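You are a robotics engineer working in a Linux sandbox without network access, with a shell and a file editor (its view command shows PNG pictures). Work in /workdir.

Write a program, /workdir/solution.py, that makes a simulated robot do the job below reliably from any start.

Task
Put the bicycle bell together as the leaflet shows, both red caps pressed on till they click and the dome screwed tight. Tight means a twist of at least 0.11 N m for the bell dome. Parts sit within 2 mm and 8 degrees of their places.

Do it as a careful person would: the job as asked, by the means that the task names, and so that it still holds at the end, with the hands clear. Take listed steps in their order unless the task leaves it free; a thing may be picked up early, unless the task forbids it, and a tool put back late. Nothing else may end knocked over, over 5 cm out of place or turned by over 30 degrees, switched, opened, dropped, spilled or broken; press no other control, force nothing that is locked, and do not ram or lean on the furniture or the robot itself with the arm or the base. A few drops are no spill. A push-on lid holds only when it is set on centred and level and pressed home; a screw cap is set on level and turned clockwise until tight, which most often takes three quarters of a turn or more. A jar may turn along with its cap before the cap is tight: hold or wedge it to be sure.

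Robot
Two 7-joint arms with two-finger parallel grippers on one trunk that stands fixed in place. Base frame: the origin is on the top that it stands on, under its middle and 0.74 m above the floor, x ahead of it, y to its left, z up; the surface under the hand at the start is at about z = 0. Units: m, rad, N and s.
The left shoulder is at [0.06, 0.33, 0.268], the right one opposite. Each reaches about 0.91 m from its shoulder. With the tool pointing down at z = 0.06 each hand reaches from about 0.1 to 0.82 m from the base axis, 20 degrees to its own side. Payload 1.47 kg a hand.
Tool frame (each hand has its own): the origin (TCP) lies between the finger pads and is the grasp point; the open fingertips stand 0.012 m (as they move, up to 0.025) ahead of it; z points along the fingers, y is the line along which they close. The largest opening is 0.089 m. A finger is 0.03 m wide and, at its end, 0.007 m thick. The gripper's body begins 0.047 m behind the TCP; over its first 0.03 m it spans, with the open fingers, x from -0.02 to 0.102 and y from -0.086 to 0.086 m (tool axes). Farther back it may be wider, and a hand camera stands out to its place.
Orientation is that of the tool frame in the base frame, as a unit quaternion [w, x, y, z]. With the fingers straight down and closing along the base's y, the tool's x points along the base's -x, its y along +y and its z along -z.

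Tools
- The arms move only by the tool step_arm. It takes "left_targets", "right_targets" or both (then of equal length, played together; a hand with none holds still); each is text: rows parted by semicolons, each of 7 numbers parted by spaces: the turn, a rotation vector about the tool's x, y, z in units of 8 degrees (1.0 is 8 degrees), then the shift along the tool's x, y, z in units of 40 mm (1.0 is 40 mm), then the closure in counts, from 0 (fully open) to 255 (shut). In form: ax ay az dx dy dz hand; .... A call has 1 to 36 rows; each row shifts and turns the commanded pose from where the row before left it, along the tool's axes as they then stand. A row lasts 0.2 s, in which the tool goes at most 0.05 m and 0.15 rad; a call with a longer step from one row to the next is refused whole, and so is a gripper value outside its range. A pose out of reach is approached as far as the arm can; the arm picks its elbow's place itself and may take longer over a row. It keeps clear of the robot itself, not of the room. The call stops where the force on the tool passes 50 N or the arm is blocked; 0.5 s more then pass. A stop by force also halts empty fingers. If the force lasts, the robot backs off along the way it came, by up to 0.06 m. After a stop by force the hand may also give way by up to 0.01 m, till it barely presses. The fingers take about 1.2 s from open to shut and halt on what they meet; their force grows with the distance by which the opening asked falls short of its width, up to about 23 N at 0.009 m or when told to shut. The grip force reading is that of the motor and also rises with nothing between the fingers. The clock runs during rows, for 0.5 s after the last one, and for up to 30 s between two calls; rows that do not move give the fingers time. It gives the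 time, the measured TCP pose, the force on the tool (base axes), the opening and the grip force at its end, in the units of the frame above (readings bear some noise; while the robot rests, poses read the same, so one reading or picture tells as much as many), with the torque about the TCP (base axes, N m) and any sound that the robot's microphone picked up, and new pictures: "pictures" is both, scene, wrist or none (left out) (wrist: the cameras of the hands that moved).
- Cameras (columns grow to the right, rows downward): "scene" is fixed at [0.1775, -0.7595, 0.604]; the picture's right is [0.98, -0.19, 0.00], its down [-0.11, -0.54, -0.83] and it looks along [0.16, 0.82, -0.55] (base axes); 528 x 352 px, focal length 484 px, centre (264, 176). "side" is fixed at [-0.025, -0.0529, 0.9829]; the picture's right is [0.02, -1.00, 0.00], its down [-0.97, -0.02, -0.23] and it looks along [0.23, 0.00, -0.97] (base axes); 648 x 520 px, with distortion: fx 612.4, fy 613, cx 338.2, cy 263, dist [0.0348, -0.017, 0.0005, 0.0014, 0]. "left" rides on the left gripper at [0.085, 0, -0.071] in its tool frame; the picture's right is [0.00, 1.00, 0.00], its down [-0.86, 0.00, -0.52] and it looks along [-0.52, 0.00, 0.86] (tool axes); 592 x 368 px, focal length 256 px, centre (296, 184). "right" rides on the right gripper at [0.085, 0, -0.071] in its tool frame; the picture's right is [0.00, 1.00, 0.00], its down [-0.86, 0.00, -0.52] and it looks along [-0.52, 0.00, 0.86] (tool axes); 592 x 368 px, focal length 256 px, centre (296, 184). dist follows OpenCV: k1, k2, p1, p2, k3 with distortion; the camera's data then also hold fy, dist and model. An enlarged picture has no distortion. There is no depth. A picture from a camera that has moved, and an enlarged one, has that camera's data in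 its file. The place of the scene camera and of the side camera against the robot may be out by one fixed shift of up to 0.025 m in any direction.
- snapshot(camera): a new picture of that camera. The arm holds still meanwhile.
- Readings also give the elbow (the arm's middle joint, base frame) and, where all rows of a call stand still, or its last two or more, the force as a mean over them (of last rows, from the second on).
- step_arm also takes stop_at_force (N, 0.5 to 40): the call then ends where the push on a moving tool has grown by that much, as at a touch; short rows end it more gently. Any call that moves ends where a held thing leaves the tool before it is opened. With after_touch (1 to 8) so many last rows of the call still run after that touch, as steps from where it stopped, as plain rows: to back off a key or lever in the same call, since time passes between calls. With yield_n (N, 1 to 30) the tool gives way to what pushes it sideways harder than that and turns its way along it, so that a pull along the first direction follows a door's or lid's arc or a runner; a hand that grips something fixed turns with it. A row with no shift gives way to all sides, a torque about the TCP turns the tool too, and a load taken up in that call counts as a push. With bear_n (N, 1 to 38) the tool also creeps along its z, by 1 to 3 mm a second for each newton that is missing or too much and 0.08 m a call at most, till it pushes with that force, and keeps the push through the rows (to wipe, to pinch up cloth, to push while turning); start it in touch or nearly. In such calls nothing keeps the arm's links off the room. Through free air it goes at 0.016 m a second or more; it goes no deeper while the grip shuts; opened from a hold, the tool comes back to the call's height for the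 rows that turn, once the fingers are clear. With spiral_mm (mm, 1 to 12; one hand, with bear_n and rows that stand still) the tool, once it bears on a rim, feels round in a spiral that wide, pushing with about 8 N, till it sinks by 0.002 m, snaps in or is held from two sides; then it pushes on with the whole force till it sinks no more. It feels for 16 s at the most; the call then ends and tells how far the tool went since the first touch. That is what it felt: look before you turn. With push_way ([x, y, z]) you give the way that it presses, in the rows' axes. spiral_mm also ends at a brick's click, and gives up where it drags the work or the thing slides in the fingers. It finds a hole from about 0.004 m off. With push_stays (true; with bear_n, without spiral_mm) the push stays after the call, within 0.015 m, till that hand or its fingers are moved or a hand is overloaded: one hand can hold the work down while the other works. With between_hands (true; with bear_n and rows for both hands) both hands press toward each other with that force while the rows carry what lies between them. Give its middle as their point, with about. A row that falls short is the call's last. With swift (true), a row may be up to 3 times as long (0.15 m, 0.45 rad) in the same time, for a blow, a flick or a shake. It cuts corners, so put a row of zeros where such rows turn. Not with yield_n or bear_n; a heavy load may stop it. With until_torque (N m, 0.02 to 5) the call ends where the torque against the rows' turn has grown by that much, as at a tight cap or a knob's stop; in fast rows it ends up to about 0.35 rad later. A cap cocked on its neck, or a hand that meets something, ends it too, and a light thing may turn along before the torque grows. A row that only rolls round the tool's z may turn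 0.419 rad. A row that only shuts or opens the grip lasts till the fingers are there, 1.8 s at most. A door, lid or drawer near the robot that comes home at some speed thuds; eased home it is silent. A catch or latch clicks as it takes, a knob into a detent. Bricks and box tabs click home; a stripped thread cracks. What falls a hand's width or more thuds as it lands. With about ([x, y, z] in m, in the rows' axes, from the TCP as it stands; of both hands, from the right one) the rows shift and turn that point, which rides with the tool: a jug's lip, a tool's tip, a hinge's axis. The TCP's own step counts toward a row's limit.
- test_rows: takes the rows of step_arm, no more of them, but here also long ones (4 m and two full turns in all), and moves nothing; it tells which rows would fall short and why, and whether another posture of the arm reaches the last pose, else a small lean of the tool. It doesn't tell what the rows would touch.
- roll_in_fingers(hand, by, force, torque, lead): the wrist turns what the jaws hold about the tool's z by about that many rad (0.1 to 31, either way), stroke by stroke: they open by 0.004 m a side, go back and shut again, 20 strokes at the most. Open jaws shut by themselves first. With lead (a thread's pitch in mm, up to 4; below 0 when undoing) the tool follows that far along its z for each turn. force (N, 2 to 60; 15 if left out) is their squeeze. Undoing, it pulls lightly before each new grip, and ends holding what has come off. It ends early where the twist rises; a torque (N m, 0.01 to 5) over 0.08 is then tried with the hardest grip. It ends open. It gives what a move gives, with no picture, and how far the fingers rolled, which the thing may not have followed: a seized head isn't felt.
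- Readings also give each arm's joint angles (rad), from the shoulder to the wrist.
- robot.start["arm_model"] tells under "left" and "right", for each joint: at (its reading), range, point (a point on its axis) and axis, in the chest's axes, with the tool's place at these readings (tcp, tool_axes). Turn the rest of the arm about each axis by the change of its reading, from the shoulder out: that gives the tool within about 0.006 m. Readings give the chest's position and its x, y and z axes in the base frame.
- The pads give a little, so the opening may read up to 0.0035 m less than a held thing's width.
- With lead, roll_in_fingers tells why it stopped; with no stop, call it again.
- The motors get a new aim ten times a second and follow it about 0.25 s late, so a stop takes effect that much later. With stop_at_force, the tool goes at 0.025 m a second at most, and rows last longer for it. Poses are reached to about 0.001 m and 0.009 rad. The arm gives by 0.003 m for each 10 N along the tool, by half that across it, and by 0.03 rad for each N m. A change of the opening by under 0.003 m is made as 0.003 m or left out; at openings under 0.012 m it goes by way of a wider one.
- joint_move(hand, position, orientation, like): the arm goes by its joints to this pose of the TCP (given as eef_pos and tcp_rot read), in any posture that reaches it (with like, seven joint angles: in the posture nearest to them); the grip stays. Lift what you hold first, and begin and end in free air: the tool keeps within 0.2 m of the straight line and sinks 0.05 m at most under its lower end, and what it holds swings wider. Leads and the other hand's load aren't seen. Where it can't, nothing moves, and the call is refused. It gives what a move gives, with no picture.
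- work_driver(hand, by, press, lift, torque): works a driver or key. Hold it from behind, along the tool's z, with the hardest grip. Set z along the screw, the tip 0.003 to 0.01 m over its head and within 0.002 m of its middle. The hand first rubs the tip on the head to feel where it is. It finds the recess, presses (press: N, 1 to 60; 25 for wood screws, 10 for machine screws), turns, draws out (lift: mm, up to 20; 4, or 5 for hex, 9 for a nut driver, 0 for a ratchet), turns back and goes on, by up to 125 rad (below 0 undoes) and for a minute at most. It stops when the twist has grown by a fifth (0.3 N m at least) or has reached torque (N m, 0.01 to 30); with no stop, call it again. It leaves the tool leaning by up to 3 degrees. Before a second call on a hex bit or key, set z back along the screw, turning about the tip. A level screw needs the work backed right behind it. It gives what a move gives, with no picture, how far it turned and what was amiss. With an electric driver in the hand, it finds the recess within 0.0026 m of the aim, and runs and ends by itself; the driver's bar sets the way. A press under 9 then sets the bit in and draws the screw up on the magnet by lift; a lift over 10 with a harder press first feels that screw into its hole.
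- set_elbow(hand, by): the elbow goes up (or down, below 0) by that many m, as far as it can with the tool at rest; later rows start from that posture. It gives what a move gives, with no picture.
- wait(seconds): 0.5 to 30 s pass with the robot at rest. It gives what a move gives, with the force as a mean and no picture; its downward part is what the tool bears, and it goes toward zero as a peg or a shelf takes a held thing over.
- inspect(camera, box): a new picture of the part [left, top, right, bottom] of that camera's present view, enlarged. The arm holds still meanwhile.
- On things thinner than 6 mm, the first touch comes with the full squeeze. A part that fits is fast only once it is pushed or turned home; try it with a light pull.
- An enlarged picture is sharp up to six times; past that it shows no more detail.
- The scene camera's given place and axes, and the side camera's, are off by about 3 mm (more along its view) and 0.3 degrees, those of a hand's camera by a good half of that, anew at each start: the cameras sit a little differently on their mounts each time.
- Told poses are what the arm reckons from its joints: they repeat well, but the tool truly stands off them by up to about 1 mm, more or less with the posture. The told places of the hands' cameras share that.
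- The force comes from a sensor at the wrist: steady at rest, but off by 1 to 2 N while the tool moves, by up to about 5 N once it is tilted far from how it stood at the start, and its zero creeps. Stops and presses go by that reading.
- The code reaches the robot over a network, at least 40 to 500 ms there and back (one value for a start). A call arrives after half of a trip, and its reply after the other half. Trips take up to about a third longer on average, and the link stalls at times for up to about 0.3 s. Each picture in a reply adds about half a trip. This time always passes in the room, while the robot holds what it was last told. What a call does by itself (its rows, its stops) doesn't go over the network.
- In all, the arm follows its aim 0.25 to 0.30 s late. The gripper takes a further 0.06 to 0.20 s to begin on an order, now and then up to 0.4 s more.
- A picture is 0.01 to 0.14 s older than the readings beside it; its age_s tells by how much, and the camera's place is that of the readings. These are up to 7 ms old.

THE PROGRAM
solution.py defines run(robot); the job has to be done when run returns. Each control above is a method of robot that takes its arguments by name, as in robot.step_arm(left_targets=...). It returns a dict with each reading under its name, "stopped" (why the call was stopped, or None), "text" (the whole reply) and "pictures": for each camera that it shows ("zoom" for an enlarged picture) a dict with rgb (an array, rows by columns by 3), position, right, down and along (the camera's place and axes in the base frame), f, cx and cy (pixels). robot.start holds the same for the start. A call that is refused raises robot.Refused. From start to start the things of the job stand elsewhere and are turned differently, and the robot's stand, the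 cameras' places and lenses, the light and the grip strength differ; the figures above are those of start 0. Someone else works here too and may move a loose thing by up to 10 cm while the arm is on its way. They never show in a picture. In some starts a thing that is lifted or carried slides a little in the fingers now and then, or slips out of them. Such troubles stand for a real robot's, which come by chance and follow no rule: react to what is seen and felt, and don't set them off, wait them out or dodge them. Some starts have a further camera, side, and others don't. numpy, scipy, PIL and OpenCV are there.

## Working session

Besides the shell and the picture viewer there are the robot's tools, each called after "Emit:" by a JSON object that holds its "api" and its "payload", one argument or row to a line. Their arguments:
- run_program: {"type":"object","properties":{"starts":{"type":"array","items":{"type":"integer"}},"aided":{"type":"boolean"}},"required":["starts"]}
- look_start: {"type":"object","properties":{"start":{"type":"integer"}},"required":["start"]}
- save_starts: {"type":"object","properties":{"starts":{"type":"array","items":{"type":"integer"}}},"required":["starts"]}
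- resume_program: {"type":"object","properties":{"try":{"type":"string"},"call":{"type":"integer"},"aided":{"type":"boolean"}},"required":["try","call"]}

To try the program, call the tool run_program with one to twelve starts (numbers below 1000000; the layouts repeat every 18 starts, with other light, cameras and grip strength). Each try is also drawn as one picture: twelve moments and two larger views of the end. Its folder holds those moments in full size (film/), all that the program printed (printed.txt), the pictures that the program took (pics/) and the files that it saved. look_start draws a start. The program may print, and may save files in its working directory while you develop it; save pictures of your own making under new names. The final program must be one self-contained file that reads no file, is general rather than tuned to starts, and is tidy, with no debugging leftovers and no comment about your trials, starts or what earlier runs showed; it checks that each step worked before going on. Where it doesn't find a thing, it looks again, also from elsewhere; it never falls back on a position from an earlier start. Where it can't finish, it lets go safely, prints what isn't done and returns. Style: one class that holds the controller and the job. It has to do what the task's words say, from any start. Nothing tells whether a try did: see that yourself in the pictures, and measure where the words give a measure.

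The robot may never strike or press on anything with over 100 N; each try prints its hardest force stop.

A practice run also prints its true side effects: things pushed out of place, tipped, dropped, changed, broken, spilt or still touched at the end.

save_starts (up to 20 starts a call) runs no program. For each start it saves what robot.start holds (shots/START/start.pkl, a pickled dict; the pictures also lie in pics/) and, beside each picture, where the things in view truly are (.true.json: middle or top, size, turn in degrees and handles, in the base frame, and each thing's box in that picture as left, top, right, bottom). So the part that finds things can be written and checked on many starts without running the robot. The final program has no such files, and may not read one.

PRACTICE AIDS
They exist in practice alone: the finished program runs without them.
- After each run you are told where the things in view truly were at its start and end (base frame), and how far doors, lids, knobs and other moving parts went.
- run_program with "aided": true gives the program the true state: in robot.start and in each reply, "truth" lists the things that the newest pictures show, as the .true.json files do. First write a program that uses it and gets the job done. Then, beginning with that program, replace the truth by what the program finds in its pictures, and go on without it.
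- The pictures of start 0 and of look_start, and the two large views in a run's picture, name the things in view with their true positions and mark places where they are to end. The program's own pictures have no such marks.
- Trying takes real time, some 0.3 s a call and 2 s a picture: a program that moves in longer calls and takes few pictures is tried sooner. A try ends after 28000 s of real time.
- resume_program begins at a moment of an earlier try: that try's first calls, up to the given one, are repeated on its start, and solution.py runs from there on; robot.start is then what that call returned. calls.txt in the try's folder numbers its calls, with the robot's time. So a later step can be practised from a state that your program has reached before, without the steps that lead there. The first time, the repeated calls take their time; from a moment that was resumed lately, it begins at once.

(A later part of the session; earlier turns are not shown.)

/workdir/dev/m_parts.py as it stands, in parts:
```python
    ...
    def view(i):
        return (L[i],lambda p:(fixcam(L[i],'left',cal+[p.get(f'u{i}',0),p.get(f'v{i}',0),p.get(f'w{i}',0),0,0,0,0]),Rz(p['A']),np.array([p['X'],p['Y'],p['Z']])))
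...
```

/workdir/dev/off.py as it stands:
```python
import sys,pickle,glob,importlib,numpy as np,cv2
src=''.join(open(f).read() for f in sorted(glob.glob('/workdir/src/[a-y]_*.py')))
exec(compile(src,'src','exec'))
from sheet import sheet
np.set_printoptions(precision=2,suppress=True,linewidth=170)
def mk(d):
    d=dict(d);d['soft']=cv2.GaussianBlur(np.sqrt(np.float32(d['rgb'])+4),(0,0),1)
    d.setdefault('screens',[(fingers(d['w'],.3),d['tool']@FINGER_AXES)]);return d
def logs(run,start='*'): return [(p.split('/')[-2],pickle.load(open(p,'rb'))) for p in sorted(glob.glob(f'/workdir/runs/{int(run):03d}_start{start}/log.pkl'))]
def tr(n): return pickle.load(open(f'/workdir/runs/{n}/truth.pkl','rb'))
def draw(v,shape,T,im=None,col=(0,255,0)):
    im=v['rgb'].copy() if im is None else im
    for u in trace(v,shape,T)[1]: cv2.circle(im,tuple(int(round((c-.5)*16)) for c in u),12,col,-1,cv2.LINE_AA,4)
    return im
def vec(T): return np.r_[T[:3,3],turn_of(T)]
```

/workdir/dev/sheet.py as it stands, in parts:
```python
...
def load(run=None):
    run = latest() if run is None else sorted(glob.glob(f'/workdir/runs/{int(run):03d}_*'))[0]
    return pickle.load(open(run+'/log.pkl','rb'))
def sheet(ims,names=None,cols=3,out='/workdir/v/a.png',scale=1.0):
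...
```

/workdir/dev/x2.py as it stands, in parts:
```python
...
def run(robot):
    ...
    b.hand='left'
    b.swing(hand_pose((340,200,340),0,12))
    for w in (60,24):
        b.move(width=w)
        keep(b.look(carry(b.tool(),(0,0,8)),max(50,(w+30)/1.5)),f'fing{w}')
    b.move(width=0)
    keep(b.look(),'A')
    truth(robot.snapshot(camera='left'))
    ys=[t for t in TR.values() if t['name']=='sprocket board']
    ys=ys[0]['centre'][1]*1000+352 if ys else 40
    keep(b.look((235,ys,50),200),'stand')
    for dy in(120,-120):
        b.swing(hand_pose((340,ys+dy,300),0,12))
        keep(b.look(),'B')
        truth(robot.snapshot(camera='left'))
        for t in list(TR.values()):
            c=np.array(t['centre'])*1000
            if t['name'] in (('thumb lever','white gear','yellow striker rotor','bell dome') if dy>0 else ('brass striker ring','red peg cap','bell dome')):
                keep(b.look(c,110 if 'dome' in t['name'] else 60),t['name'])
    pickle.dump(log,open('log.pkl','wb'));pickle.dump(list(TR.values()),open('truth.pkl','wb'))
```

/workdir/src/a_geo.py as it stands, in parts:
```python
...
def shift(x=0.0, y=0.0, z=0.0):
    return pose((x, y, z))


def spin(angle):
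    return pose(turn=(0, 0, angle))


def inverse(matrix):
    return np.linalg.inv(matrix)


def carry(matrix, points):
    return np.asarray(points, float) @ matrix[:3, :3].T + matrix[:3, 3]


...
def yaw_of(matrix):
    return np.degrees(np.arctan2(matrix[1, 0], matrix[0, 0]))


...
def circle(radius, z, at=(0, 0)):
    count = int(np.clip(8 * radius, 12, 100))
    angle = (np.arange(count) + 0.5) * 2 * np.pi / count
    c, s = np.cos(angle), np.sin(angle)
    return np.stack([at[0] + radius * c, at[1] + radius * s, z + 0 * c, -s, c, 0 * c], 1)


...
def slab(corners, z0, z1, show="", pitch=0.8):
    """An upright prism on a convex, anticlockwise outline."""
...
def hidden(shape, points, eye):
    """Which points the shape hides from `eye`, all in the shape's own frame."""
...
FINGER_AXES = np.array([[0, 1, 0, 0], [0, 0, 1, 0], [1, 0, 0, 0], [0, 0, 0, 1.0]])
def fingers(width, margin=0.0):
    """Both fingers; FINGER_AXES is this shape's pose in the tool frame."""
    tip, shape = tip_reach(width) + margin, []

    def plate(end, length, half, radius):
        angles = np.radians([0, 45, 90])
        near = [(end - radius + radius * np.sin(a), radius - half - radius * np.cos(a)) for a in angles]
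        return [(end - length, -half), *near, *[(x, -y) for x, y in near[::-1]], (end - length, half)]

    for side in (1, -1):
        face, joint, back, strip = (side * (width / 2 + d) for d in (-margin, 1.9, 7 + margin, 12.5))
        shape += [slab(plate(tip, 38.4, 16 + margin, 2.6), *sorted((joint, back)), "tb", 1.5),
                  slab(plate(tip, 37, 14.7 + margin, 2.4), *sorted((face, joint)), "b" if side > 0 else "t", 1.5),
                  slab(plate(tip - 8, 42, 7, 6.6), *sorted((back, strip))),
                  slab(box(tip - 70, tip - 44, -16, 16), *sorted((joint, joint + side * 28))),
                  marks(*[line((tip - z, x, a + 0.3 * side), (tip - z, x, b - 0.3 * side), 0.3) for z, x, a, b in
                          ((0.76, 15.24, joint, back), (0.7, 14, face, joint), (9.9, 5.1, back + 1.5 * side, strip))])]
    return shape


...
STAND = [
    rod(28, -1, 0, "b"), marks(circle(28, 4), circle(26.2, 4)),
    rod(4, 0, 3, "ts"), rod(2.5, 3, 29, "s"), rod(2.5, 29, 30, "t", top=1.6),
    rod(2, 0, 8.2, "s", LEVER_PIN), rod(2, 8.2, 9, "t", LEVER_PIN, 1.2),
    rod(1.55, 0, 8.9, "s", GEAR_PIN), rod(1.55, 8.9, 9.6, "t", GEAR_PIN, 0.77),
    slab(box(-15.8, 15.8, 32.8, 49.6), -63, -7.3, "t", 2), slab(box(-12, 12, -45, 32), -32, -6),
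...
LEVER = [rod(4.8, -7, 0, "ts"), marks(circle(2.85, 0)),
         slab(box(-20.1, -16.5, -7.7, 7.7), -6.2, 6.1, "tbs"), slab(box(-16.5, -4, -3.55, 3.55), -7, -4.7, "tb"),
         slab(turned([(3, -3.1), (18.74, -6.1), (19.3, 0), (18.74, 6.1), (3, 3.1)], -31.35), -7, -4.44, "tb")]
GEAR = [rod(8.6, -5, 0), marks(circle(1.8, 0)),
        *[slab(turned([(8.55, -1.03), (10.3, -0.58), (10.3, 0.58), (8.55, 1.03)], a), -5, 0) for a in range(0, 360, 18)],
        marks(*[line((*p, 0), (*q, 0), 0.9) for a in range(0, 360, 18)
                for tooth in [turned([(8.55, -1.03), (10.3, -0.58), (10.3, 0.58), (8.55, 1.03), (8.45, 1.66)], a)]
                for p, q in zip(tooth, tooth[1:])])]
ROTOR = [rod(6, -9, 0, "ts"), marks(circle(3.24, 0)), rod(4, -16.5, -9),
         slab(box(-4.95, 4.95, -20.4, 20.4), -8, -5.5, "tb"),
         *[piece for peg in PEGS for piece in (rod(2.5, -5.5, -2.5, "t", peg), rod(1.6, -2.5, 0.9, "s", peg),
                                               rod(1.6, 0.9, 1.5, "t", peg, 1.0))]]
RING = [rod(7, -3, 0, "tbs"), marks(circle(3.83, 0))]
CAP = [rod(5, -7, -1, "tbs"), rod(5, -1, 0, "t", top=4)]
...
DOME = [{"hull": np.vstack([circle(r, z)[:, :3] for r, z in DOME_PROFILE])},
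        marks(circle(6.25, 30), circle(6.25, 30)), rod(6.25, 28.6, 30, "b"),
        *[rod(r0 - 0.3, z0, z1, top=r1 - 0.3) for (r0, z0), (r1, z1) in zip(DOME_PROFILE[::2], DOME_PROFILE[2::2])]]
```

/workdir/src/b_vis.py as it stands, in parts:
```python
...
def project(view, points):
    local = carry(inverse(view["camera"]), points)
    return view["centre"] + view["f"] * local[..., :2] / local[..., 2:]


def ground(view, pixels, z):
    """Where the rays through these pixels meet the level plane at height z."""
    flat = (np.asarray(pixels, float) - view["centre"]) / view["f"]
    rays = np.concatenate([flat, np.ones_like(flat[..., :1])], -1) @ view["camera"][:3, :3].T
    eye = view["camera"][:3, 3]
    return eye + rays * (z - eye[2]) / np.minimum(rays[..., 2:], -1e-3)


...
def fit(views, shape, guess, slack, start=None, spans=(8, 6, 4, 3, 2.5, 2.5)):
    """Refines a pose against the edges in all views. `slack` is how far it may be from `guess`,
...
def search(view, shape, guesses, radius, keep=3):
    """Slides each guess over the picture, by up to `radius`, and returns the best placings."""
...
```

View /workdir/v/a.png

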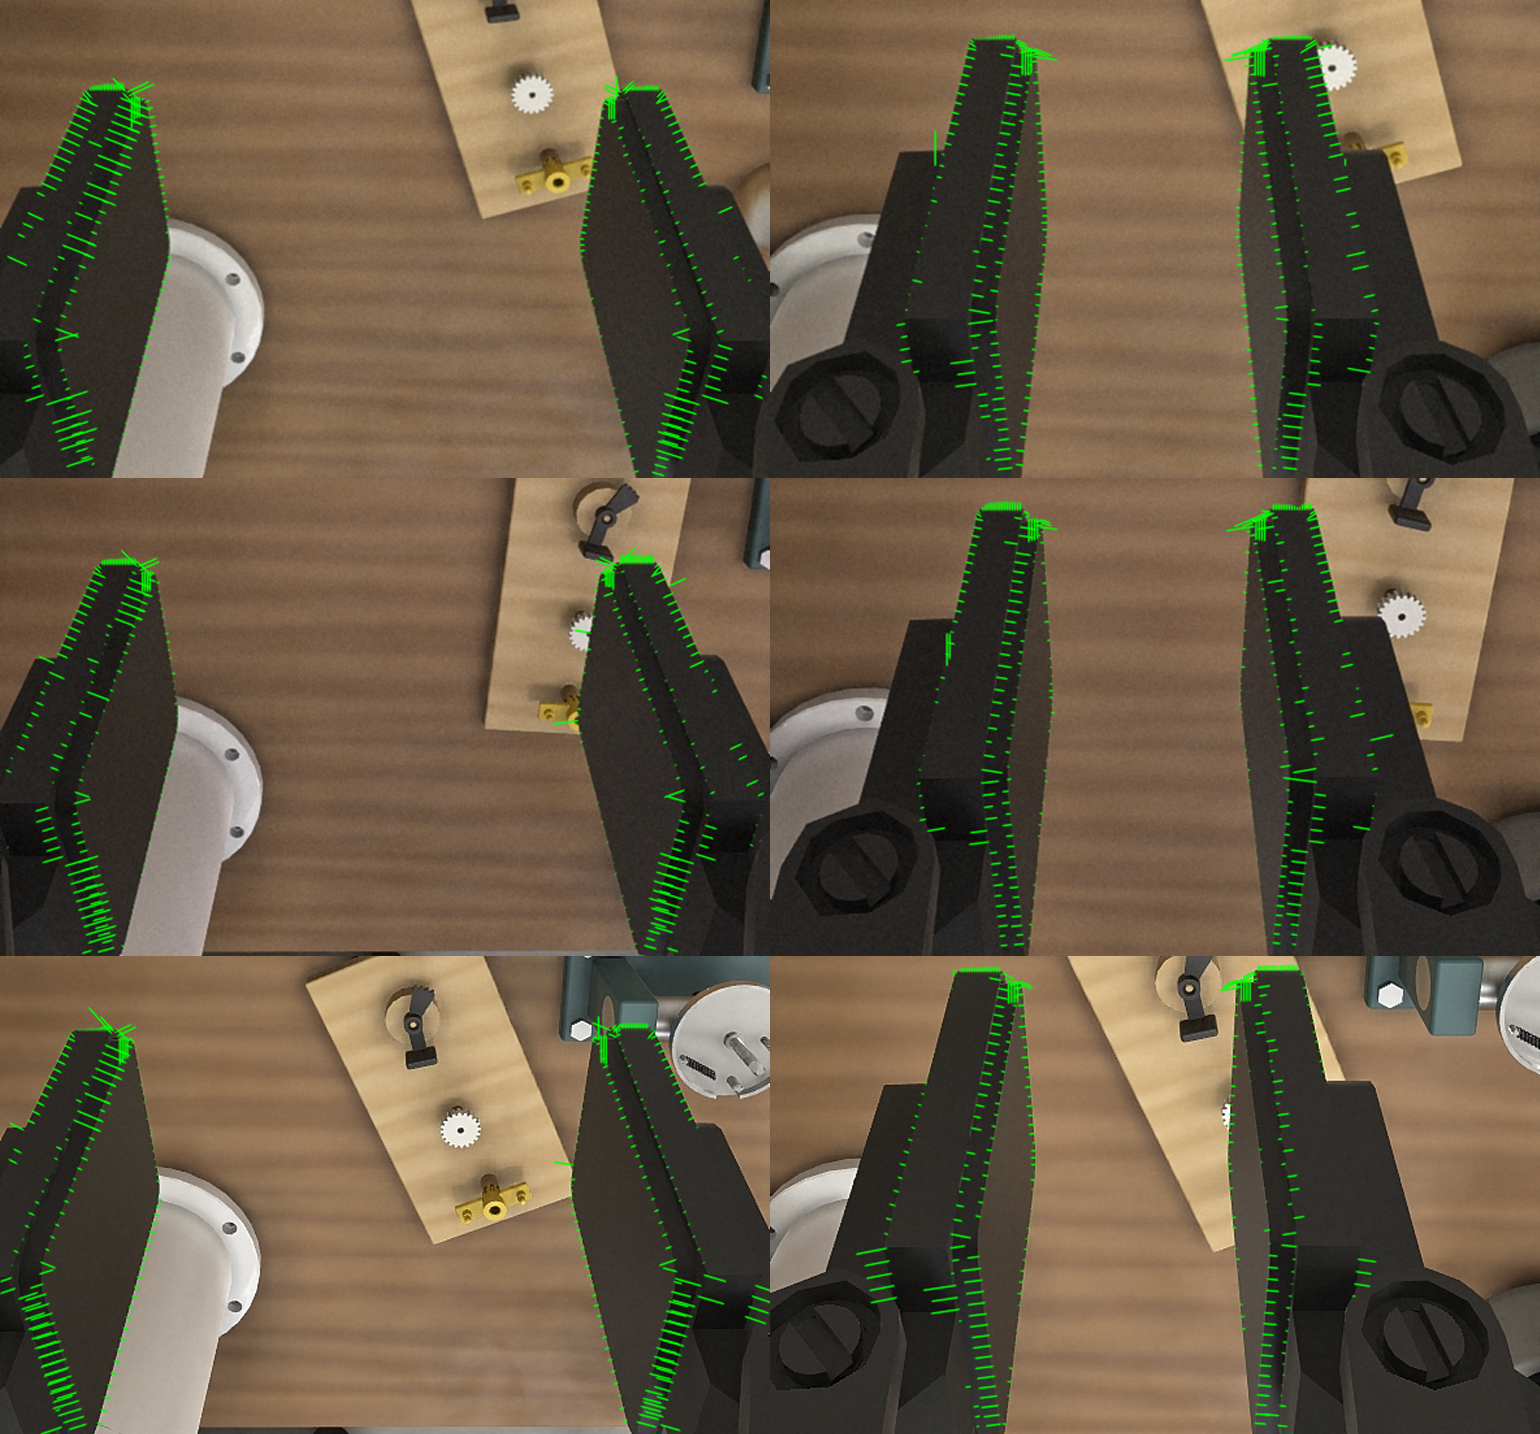

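```bash
cd /workdir/src; python3 - <<'E'
s=open('a_geo.py').read()
s=s.replace("((0.76, 15.24, joint, back), (0.7, 14, face, joint), (9.9, 5.1, back + 1.5 * side, strip))])]","((0.76, 15.24, joint, back), (1.2, 14, face, joint))])]")
s=s.replace("slab(plate(tip, 37, 14.7 + margin, 2.4)","slab(plate(tip - 0.5, 36.5, 14.7 + margin, 2.4)")
open('a_geo.py','w').write(s)
E
cat > b_wsee.py <<'E'
# ---------------------------------------------------------------------------------- colours
GRID = 1.5


def ramp(values, low, high):
    return np.clip((values - low) / (high - low), 0, 1)


def colours(view, table):
    """How much each pixel looks like each kind of thing, given the table top's colour."""
    red, green, blue = np.moveaxis(np.log((cv2.GaussianBlur(np.float32(view["rgb"]), (0, 0), 0.6) + 4) / table), 2, 0)
    warm, cool = red - green, blue - green
    grey = ramp(cool, 0.08, 0.18) * ramp(warm, -0.42, -0.32)
    return {"stand": ramp(-warm, 0.33, 0.45), "paper": grey * ramp(green, -0.1, 0.1),
            "lever": ramp(-green, 0.4, 0.9), "gear": grey * ramp(green, 0.15, 0.4),
            "rotor": ramp(-cool, 0.28, 0.45), "ring": ramp(-cool, 0.06, 0.16) * ramp(-warm, -0.1, 0),
            "cap": ramp(warm, 0.15, 0.35), "dome": grey * ramp(green, -0.7, -0.3)}


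def plan_view(view, image, z):
    """The image laid flat on the plane at height z, and the place of each of its cells."""
    xs, ys = np.arange(-20, 620, GRID), view["camera"][1, 3] + np.arange(-450, 450, GRID)
    cells = np.stack([*np.meshgrid(xs, ys, indexing="ij"), np.full((len(xs), len(ys)), z)], -1)
    pixels = np.float32(project(view, cells) - 0.5)
    pixels[carry(inverse(view["camera"]), cells)[..., 2] < 20] = -9
    return cv2.remap(np.float32(image), pixels, None, cv2.INTER_LINEAR), cells


def patches(view, likeness, z, inner, outer):
    """Places where the likeness fills a disc of the inner radius and ends within the outer."""
    flat, cells = plan_view(view, likeness, z)
    steps = GRID * np.arange(-int((outer + 8) / GRID), int((outer + 8) / GRID) + 1)
    radius = np.hypot(*np.meshgrid(steps, steps))
    core, rim = radius <= inner, (radius >= outer) & (radius <= outer + 8)
    score = cv2.filter2D(flat, -1, np.float32(core / core.sum() - 1.5 * rim / rim.sum()))
    found = []
    while score.max() > 0.12 and len(found) < 12:
        best = np.unravel_index(score.argmax(), score.shape)
        found.append(cells[best])
        score[np.linalg.norm(cells - cells[best], axis=2) < outer] = 0
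    return found


def paper_edge(view, likeness):
    """Points along the near, lower edges of the leaflets that stand on the table."""
    flat, cells = plan_view(view, likeness, 0)
    solid = cv2.morphologyEx(np.uint8(flat > 0.5), cv2.MORPH_CLOSE, np.ones((3, 3), np.uint8))
    count, labels, stats, _ = cv2.connectedComponentsWithStats(solid)
    far = stats[:, cv2.CC_STAT_TOP] * GRID > 300
    sheets = (far & (stats[:, cv2.CC_STAT_AREA] * GRID ** 2 > 5000))[labels]
    columns = np.flatnonzero(sheets.any(0))[::4]
    return cells[sheets.argmax(0)[columns], columns, :2]


E
cd ../dev; cat > t2.py <<'E'
from off import *
K={'stand':(None,15,52,72),'lever':('thumb lever',24,15,25),'gear':('white gear',28,8,14),'rotor':('yellow striker rotor',30,12,23),'ring':('brass striker ring',24,7,11),'cap':('red peg cap',24,5,10),'dome':('bell dome',20,21,33)}
O=[]
for n,l in logs(11):
    T=tr(n);ys=[t for t in T if t['name']=='sprocket board'][0]['centre'][1]*1000+352
    for d in l:
        if d['name'] not in('A','B'): continue
        v=mk(d);table=np.median(np.float32(v['rgb'][60:230]).reshape(-1,3),0)+4
        C=colours(v,table);s=n[-3:]+d['name']+' ';im=v['rgb'].copy()
        E=paper_edge(v,C['paper'])
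        for e in E: cv2.circle(im,tuple(np.int32(project(v,[*e,0]))),1,(255,0,255),-1)
        for k,(nm,z,a,b) in K.items():
            P=patches(v,C[k],z,a,b)
            P=[p for p in P if not any((np.abs(E[:,1]-p[1])<30)&(E[:,0]<p[0]+10))]
            P=[p for p in P if not hidden(fingers(v['w'],2),carry(inverse(v['tool']@FINGER_AXES),[p]),carry(inverse(v['tool']@FINGER_AXES),v['camera'][:3,3]))[0]]
            G=[np.array(t['centre'][:2])*1000 for t in T if t['name']==nm] if nm else [np.array([235,ys])]
            s+=k+':'
            for g in G:
                e=[np.hypot(*(p[:2]-g)) for p in P]
                s+=(f'{np.argmin(e)}({min(e):.0f})' if e and min(e)<(30 if not nm else 15) else '-')
            s+=f'/{len(P)} '
            for i,p in enumerate(P[:3]): cv2.putText(im,k[0:2]+str(i),tuple(np.int32(project(v,p))),0,.35,(0,255,0),1)
        print(s);O.append(im)
sheet(O[:12],cols=3)
E
python3 t2.py
```

```text
109A stand:-/0 lever:-/5 gear:0(1)/5 rotor:0(3)/1 ring:0(1)1(0)/6 cap:1(2)0(2)/2 dome:0(2)/7 
109B stand:0(3)/1 lever:3(7)/5 gear:0(1)/8 rotor:1(13)/2 ring:2(2)1(2)/11 cap:1(1)0(1)/4 dome:0(3)/7 
109B stand:1(24)/3 lever:5(7)/7 gear:0(3)/7 rotor:0(2)/3 ring:-0(0)/12 cap:--/7 dome:0(2)/6 
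112A stand:-/0 lever:-/6 gear:0(5)/5 rotor:0(7)/1 ring:0(8)1(10)/5 cap:1(10)0(11)/3 dome:0(1)/7 
112B stand:0(3)/1 lever:-/4 gear:-/7 rotor:-/1 ring:1(8)0(9)/7 cap:1(9)0(10)/5 dome:0(6)/8 
112B stand:1(29)/2 lever:5(3)/7 gear:0(1)/7 rotor:0(2)/2 ring:--/12 cap:--/6 dome:0(4)/7 
114A stand:0(8)/1 lever:-/6 gear:-/7 rotor:0(8)/1 ring:0(8)1(8)/8 cap:0(6)1(7)/4 dome:0(6)/7 
114B stand:0(10)/1 lever:-/5 gear:-/9 rotor:-/1 ring:0(8)1(8)/8 cap:0(6)1(6)/7 dome:0(6)/6 
114B stand:1(25)/2 lever:3(3)/5 gear:0(3)/8 rotor:0(3)/3 ring:-0(5)/9 cap:-0(5)/7 dome:0(3)/7 
117A stand:0(11)/1 lever:-/6 gear:-/8 rotor:-/0 ring:0(3)1(4)/7 cap:0(3)1(2)/4 dome:0(6)/6 
117B stand:0(2)/1 lever:4(5)/5 gear:0(1)/10 rotor:0(4)/2 ring:0(3)1(3)/9 cap:1(3)0(2)/7 dome:0(6)/6 
117B stand:1(27)/3 lever:3(4)/6 gear:0(1)/6 rotor:0(1)/2 ring:-0(1)/9 cap:-0(1)/7 dome:0(2)/6 
118A stand:1(17)/2 lever:-/8 gear:0(2)/7 rotor:0(1)/3 ring:1(0)0(0)/12 cap:0(1)1(1)/3 dome:0(2)/6 
118B stand:0(0)/1 lever:4(6)/6 gear:-/3 rotor:-/1 ring:1(3)0(3)/12 cap:0(2)1(2)/5 dome:0(5)/6 
118B stand:0(24)/2 lever:-/6 gear:0(2)/6 rotor:0(3)/2 ring:0(1)1(1)/12 cap:-0(1)/8 dome:0(2)/5 
121A stand:0(17)/2 lever:-/9 gear:0(2)/8 rotor:0(2)/4 ring:1(1)0(1)/12 cap:1(1)0(1)/3 dome:0(4)/6 
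121B stand:0(7)/1 lever:4(6)/5 gear:0(2)/8 rotor:-/1 ring:0(4)1(4)/11 cap:0(3)1(3)/5 dome:0(1)/4 
121B stand:0(26)/3 lever:-/6 gear:0(1)/6 rotor:0(3)/2 ring:1(1)0(1)/12 cap:-0(2)/7 dome:0(2)/7 
123A stand:0(2)/1 lever:-/6 gear:-/6 rotor:-/0 ring:1(4)0(5)/10 cap:1(3)0(2)/3 dome:0(4)/4 
123B stand:0(0)/1 lever:4(7)/5 gear:-/6 rotor:-/1 ring:0(4)1(4)/12 cap:1(2)0(3)/4 dome:0(3)/5 
123B stand:0(21)/3 lever:4(7)/5 gear:0(2)/9 rotor:0(2)/3 ring:0(1)1(2)/12 cap:-0(1)/6 dome:0(1)/5 
125A stand:0(5)/1 lever:-/5 gear:0(4)/8 rotor:-/0 ring:3(12)-/5 cap:0(8)1(10)/3 dome:0(9)/7 
125B stand:0(7)/1 lever:4(9)/6 gear:0(3)/7 rotor:0(5)/2 ring:6(9)-/9 cap:0(7)1(8)/4 dome:0(8)/5 
125B stand:0(22)/2 lever:2(7)/6 gear:0(3)/7 rotor:0(1)/2 ring:1(4)0(5)/11 cap:-0(4)/8 dome:0(4)/7 
```

View /workdir/v/a.png

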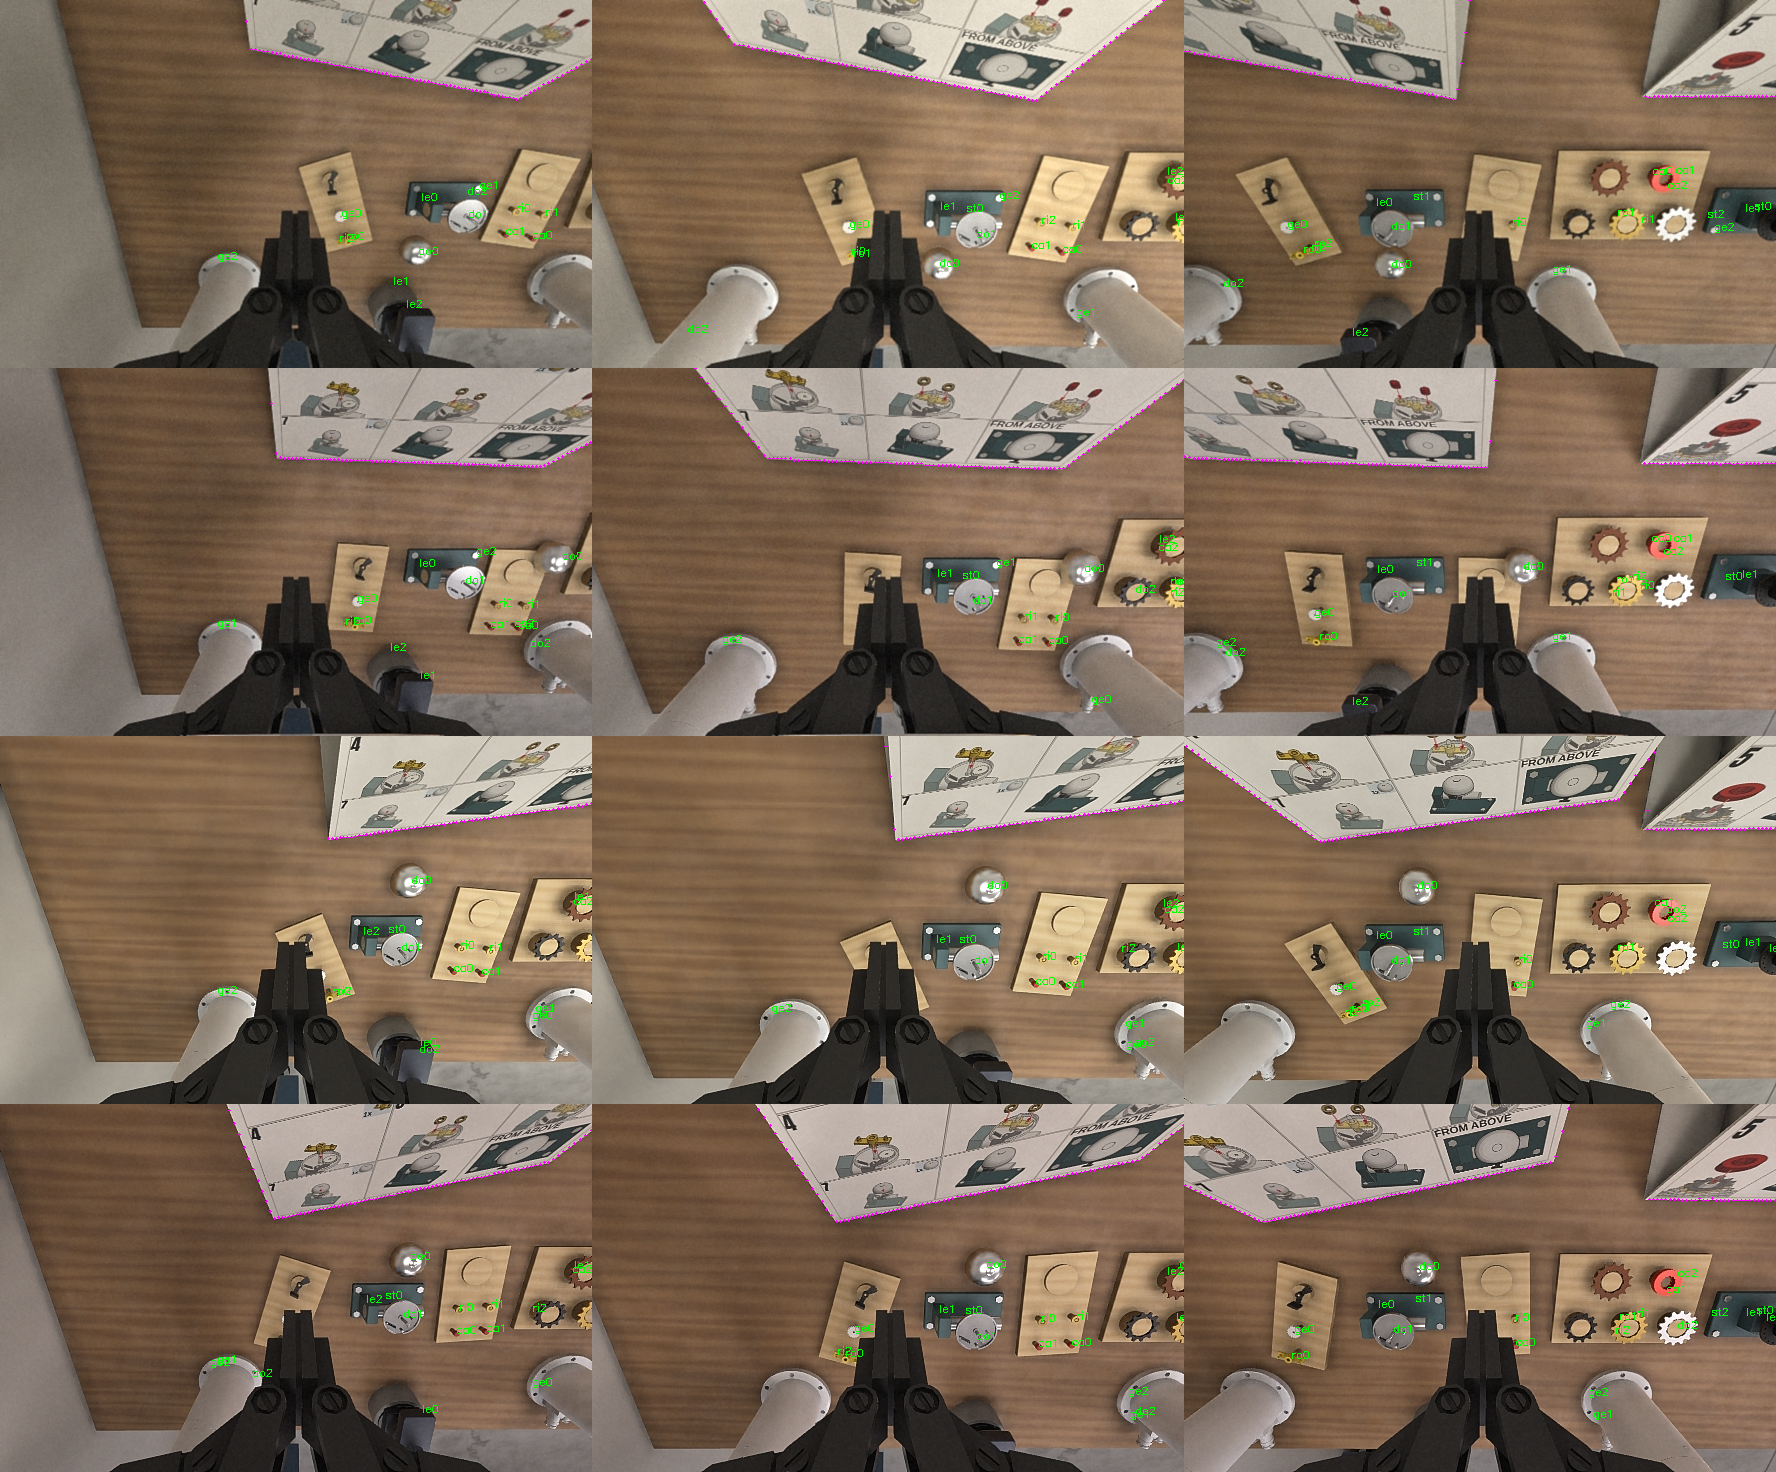

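```bash
cd /workdir; python3 - <<'E'
import pickle,glob,json
for p in sorted(glob.glob('shots/*/start.pkl')):
    S=pickle.load(open(p,'rb'))
    print(p.split('/')[1],[(S['pictures'][h]['rgb'].shape[:2],round(S['pictures'][h]['f'],1),S['pictures'][h]['cx'],S['pictures'][h]['cy'],S['pictures'][h].get('dist')) for h in('left','right')][:1], end=' | ')
print()
for n in (112,114,125):
    f=sorted(glob.glob(f'runs/011_start{n}/pics/*.json'))
    print(n,len(f),[open(x).read()[:400] for x in f[4:8:2]])
E
```

```text
0 [((368, 592), 256.3, 296.0, 184.0, None)] | 1 [((368, 592), 256.3, 296.0, 184.0, None)] | 10 [((368, 592), 256.3, 296.0, 184.0, None)] | 1000 [((368, 592), 256.3, 296.0, 184.0, None)] | 1003 [((368, 592), 256.3, 296.0, 184.0, None)] | 11 [((368, 592), 256.3, 296.0, 184.0, None)] | 12 [((368, 592), 256.3, 296.0, 184.0, None)] | 13 [((368, 592), 256.3, 296.0, 184.0, None)] | 14 [((368, 592), 256.3, 296.0, 184.0, None)] | 15 [((368, 592), 256.3, 296.0, 184.0, None)] | 16 [((368, 592), 256.3, 296.0, 184.0, None)] | 17 [((368, 592), 256.3, 296.0, 184.0, None)] | 18 [((368, 592), 256.3, 296.0, 184.0, None)] | 19 [((368, 592), 256.3, 296.0, 184.0, None)] | 2 [((368, 592), 256.3, 296.0, 184.0, None)] | 20 [((368, 592), 256.3, 296.0, 184.0, None)] | 22 [((368, 592), 256.3, 296.0, 184.0, None)] | 28 [((368, 592), 256.3, 296.0, 184.0, None)] | 3 [((368, 592), 256.3, 296.0, 184.0, None)] | 31 [((368, 592), 256.3, 296.0, 184.0, None)] | 32 [((368, 592), 256.3, 296.0, 184.0, None)] | 36 [((368, 592), 256.3, 296.0, 184.0, None)] | 4 [((368, 592), 256.3, 296.0, 184.0, None)] | 40 [((368, 592), 256.3, 296.0, 184.0, None)] | 49 [((368, 592), 256.3, 296.0, 184.0, None)] | 5 [((368, 592), 256.3, 296.0, 184.0, None)] | 50 [((368, 592), 256.3, 296.0, 184.0, None)] | 5004 [((368, 592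), 256.3, 296.0, 184.0, None)] | 6 [((368, 592), 256.3, 296.0, 184.0, None)] | 7 [((368, 592), 256.3, 296.0, 184.0, None)] | 77777 [((368, 592), 256.3, 296.0, 184.0, None)] | 8 [((368, 592), 256.3, 296.0, 184.0, None)] | 9 [((368, 592), 256.3, 296.0, 184.0, None)] | 
112 22 ['{"position": [0.4081, 0.2013, 0.4256], "right": [0.0019, -1.0, -0.001], "down": [-0.9447, -0.0021, 0.3282], "along": [-0.3282, 0.0004, -0.9447], "f": 673.7, "cx": 290.7, "cy": -10.5, "age_s": 0.068}', '{"position": [0.4081, 0.2013, 0.4255], "right": [0.0019, -1.0, -0.001], "down": [-0.9447, -0.0021, 0.3282], "along": [-0.3282, 0.0004, -0.9447], "f": 256.3, "cx": 296.0, "cy": 184.0, "age_s": 0.082}']
114 22 ['{"position": [0.4086, 0.2012, 0.4262], "right": [0.0045, -1.0, -0.002], "down": [-0.9435, -0.0049, 0.3313], "along": [-0.3313, 0.0004, -0.9435], "f": 677.3, "cx": 290.7, "cy": -12.9, "age_s": 0.035}', '{"position": [0.4086, 0.2012, 0.4262], "right": [0.0045, -1.0, -0.002], "down": [-0.9435, -0.0049, 0.3313], "along": [-0.3313, 0.0004, -0.9435], "f": 256.3, "cx": 296.0, "cy": 184.0, "age_s": 0.029}']
125 22 ['{"position": [0.4086, 0.2004, 0.4264], "right": [-0.0043, -1.0, -0.0019], "down": [-0.9438, 0.0034, 0.3307], "along": [-0.3307, 0.0032, -0.9438], "f": 677.3, "cx": 288.1, "cy": -15.5, "age_s": 0.122}', '{"position": [0.4086, 0.2004, 0.4264], "right": [-0.0043, -1.0, -0.0019], "down": [-0.9438, 0.0034, 0.3306], "along": [-0.3306, 0.0032, -0.9438], "f": 256.3, "cx": 296.0, "cy": 184.0, "age_s": 0.131}']
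```

```bash
cd /workdir/dev; cat > t3.py <<'E'
from off import *
import time
SH={'thumb lever':(LEVER,27,range(0,360,10)),'white gear':(GEAR,29.5,(0,6,12)),'yellow striker rotor':(ROTOR,36.5,range(0,180,10)),'brass striker ring':(RING,25,[0]),'red peg cap':(CAP,27,[0]),'bell dome':(DOME,0,[0]),'stand':(STAND,72.3,range(0,360,8))}
O=[]
for n,l in logs(11):
    V=[mk(d) for d in l[:2]]
    for v in V: v['screens']=[];v['shape']=fingers(v['w'])
    g=V[0]['tool']@FINGER_AXES
    T,q=fit(V,None,g,(2,2,2,.2,.2,.05),search(V[1],V[1]['shape'],[g],5)[0],spans=(12,10,8,6,4,3,2.5,2.5))
    C=inverse(V[0]['tool'])@T@inverse(FINGER_AXES);mount=inverse(C)@V[0]['mount']
    print(n,vec(C),round(q,2))
    TT=tr(n);ys=[t for t in TT if t['name']=='sprocket board'][0]['centre'][1]*1000+352
    TT.append(dict(name='stand',centre=[.235,ys/1e3,0]))
    for d in l:
        if d['name'] not in SH: continue
        v=mk(d);v['camera']=v['tool']@mount;sh,z,yaws=SH[d['name']]
        c=ground(v,[296,184],z)
        t=min([t for t in TT if t['name']==d['name']],key=lambda t:np.hypot(*(np.array(t['centre'][:2])*1e3-c[:2])))
        p=np.r_[np.array(t['centre'][:2])*1e3,z];t0=time.time()
        G=search(v,sh,[shift(*p)@spin(a) for a in yaws],20)
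        if not G: continue
        T,q=max([fit([v],sh,g,(5,5,3,.5,.5,10)) for g in G],key=lambda r:r[1])
        e=ground(v,project(v,T[:3,3]),z)-p
        if q>.4 or 'stand' in d['name']: print('   ',d['name'][-5:],'rel',(p-v['camera'][:3,3])[:2].round(),'err',e[:2],'dz %.1f yaw %.1f q %.2f t %.1f'%(T[2,3]-z,yaw_of(T),q,time.time()-t0))
        if q>.4 or 'stand' in d['name']: O.append(draw(v,sh,T)[:,112:480])
sheet(O[:40],cols=8,scale=.65)
E
python3 t3.py
```

```text
011_start109 [-1.37 -1.23  0.07  0.03  0.   -0.05] 0.69
    stand rel [-175. -260.] err [ 0.4  -0.41] dz -0.2 yaw -0.0 q 0.84 t 0.5
    lever rel [-138.   79.] err [1.21 1.43] dz -0.5 yaw 8.0 q 0.75 t 0.3
     gear rel [-198.   62.] err [ 0.66 -1.08] dz 4.7 yaw -0.3 q 0.97 t 0.1
    rotor rel [-243.   48.] err [ 0.38 -1.01] dz -6.1 yaw 19.9 q 0.76 t 0.1
     dome rel [-280.  -88.] err [15.29  3.84] dz -5.2 yaw -0.9 q 0.43 t 0.0
     ring rel [-199.  -53.] err [-0.61 -1.24] dz -0.3 yaw -0.0 q 0.98 t 0.0
     dome rel [-280.  152.] err [-0.16 -0.9 ] dz -4.6 yaw -0.5 q 0.69 t 0.0
011_start112 [-2.42 -0.7  -1.36  0.11 -0.    0.03] 0.58
    stand rel [-176. -261.] err [5.08 5.82] dz -6.1 yaw -0.0 q 0.83 t 0.5
    lever rel [-174.   20.] err [7.14 3.13] dz -1.8 yaw -13.8 q 0.74 t 0.2
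     dome rel [-157.  -70.] err [ 4.42 -0.97] dz -0.0 yaw 0.2 q 0.55 t 0.0
011_start114 [ 0.83 -2.76  1.56  0.04 -0.   -0.21] 0.79
    stand rel [-172. -158.] err [0.42 1.  ] dz -0.8 yaw 0.1 q 0.85 t 0.5
    lever rel [-187.   21.] err [ 4.45 -1.48] dz -1.5 yaw 178.0 q 0.74 t 0.1
     dome rel [ -80. -146.] err [0.67 1.32] dz -4.5 yaw -1.2 q 0.77 t 0.0
     ring rel [-200.  -60.] err [1.17 0.21] dz -0.0 yaw -0.0 q 0.98 t 0.0
    g cap rel [-245.  -56.] err [0.46 0.35] dz -1.9 yaw -0.0 q 0.96 t 0.0
     dome rel [-80.  92.] err [0.44 0.93] dz -1.7 yaw -0.4 q 0.83 t 0.0
011_start117 [ 1.27  0.04  0.44  0.1  -0.   -0.05] 0.76
    stand rel [-172. -160.] err [-0.18  0.31] dz -1.0 yaw -0.1 q 0.84 t 0.5
    lever rel [-140.   34.] err [3.34 0.46] dz 1.3 yaw -27.8 q 0.78 t 0.2
     gear rel [-197.   54.] err [-0.37  0.02] dz 3.6 yaw 0.2 q 0.99 t 0.1
    rotor rel [-243.   69.] err [-0.2  -0.22] dz 1.8 yaw 162.1 q 0.76 t 0.2
     dome rel [ -99. -147.] err [-0.19  0.  ] dz -2.1 yaw 0.6 q 0.90 t 0.0
     ring rel [-179.  -56.] err [-1.22  0.1 ] dz 0.4 yaw -0.0 q 0.98 t 0.0
    g cap rel [-225.  -59.] err [-1.02 -0.07] dz -0.4 yaw 0.0 q 0.76 t 0.0
     dome rel [-99.  91.] err [-0.82 -0.57] dz -0.9 yaw 0.2 q 0.83 t 0.0
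011_start118 [-0.15  0.23  0.64 -0.07 -0.    0.04] 0.77
    stand rel [-173.  239.] err [-1.16  0.91] dz 1.0 yaw 0.1 q 0.88 t 0.5
    lever rel [-158.   49.] err [1.2  2.88] dz -0.8 yaw 1.9 q 0.80 t 0.2
     gear rel [-218.   38.] err [-1.09  0.84] dz 4.2 yaw 11.9 q 0.78 t 0.0
    rotor rel [-265.   29.] err [-16.76   4.38] dz 4.6 yaw 171.6 q 0.44 t 0.1
     dome rel [ -50. -203.] err [ -2.89 -10.87] dz -4.5 yaw 0.6 q 0.44 t 0.0
     ring rel [-128.  -12.] err [-0.77  1.1 ] dz -0.7 yaw 0.0 q 0.86 t 0.0
     ring rel [-122.  -63.] err [-1.29  0.47] dz -0.7 yaw 0.0 q 0.85 t 0.0
    g cap rel [-168.  -68.] err [-1.02  0.76] dz -3.5 yaw -0.0 q 0.88 t 0.0
     dome rel [-50.  37.] err [-1.4  -4.27] dz 1.0 yaw 0.1 q 0.42 t 0.0
011_start121 [-0.54 -0.66 -0.54  0.16 -0.   -0.21] 0.75
    stand rel [-174.  290.] err [ 1.32 -1.88] dz -0.5 yaw 0.1 q 0.89 t 0.4
    lever rel [-116.   47.] err [2.24 2.13] dz -0.3 yaw 9.0 q 0.79 t 0.2
     gear rel [-175.   29.] err [ 1.1  -0.38] dz 3.4 yaw 0.8 q 0.99 t 0.1
     dome rel [-279. -155.] err [2.67 0.22] dz -3.7 yaw -0.0 q 0.83 t 0.0
     ring rel [-139.  -11.] err [ 0.88 -0.48] dz -0.3 yaw 0.0 q 0.89 t 0.0
     ring rel [-133.  -63.] err [ 0.55 -0.06] dz -1.1 yaw -0.0 q 0.87 t 0.0
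    g cap rel [-179.  -68.] err [ 1.   -0.01] dz -4.7 yaw 0.0 q 0.89 t 0.0
011_start123 [-1.24 -1.68  0.92  0.01 -0.01 -0.14] 0.74
    stand rel [-174. -158.] err [-0.72 -0.31] dz -0.0 yaw -0.1 q 0.81 t 0.4
    lever rel [-125.   21.] err [1.55 2.56] dz 1.7 yaw -4.2 q 0.84 t 0.2
     ring rel [-122.  -22.] err [-1.01 -0.51] dz -0.0 yaw -0.0 q 0.86 t 0.0
     ring rel [-123.  -74.] err [-1.07 -0.5 ] dz 0.8 yaw -0.0 q 0.97 t 0.0
    g cap rel [-168.  -21.] err [-1.12 -0.56] dz -1.5 yaw 0.0 q 0.95 t 0.0
    g cap rel [-169.  -73.] err [-1.12 -0.63] dz -2.8 yaw 0.0 q 0.92 t 0.0
011_start125 [-2.89 -2.89  2.49  0.03 -0.02  0.36] 0.78
    stand rel [-176. -158.] err [-0.33  0.07] dz -0.2 yaw 0.2 q 0.85 t 0.4
    lever rel [-80.  28.] err [1.49 1.69] dz 1.1 yaw -17.1 q 0.86 t 0.2
     gear rel [-141.   37.] err [-0.6  -0.28] dz 4.2 yaw 10.8 q 0.98 t 0.0
    rotor rel [-189.   44.] err [-0.26 -0.26] dz -0.4 yaw 172.9 q 0.82 t 0.2
     dome rel [-308. -134.] err [0.07 0.31] dz -4.2 yaw 1.6 q 0.86 t 0.0
     ring rel [-140.   -6.] err [-0.53 -0.12] dz -0.9 yaw -0.0 q 0.83 t 0.0
     ring rel [-145.  -58.] err [-0.87  0.18] dz -0.6 yaw -0.0 q 0.94 t 0.0
    g cap rel [-191.  -53.] err [-0.59 -0.26] dz -2.9 yaw 0.0 q 0.89 t 0.0
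```

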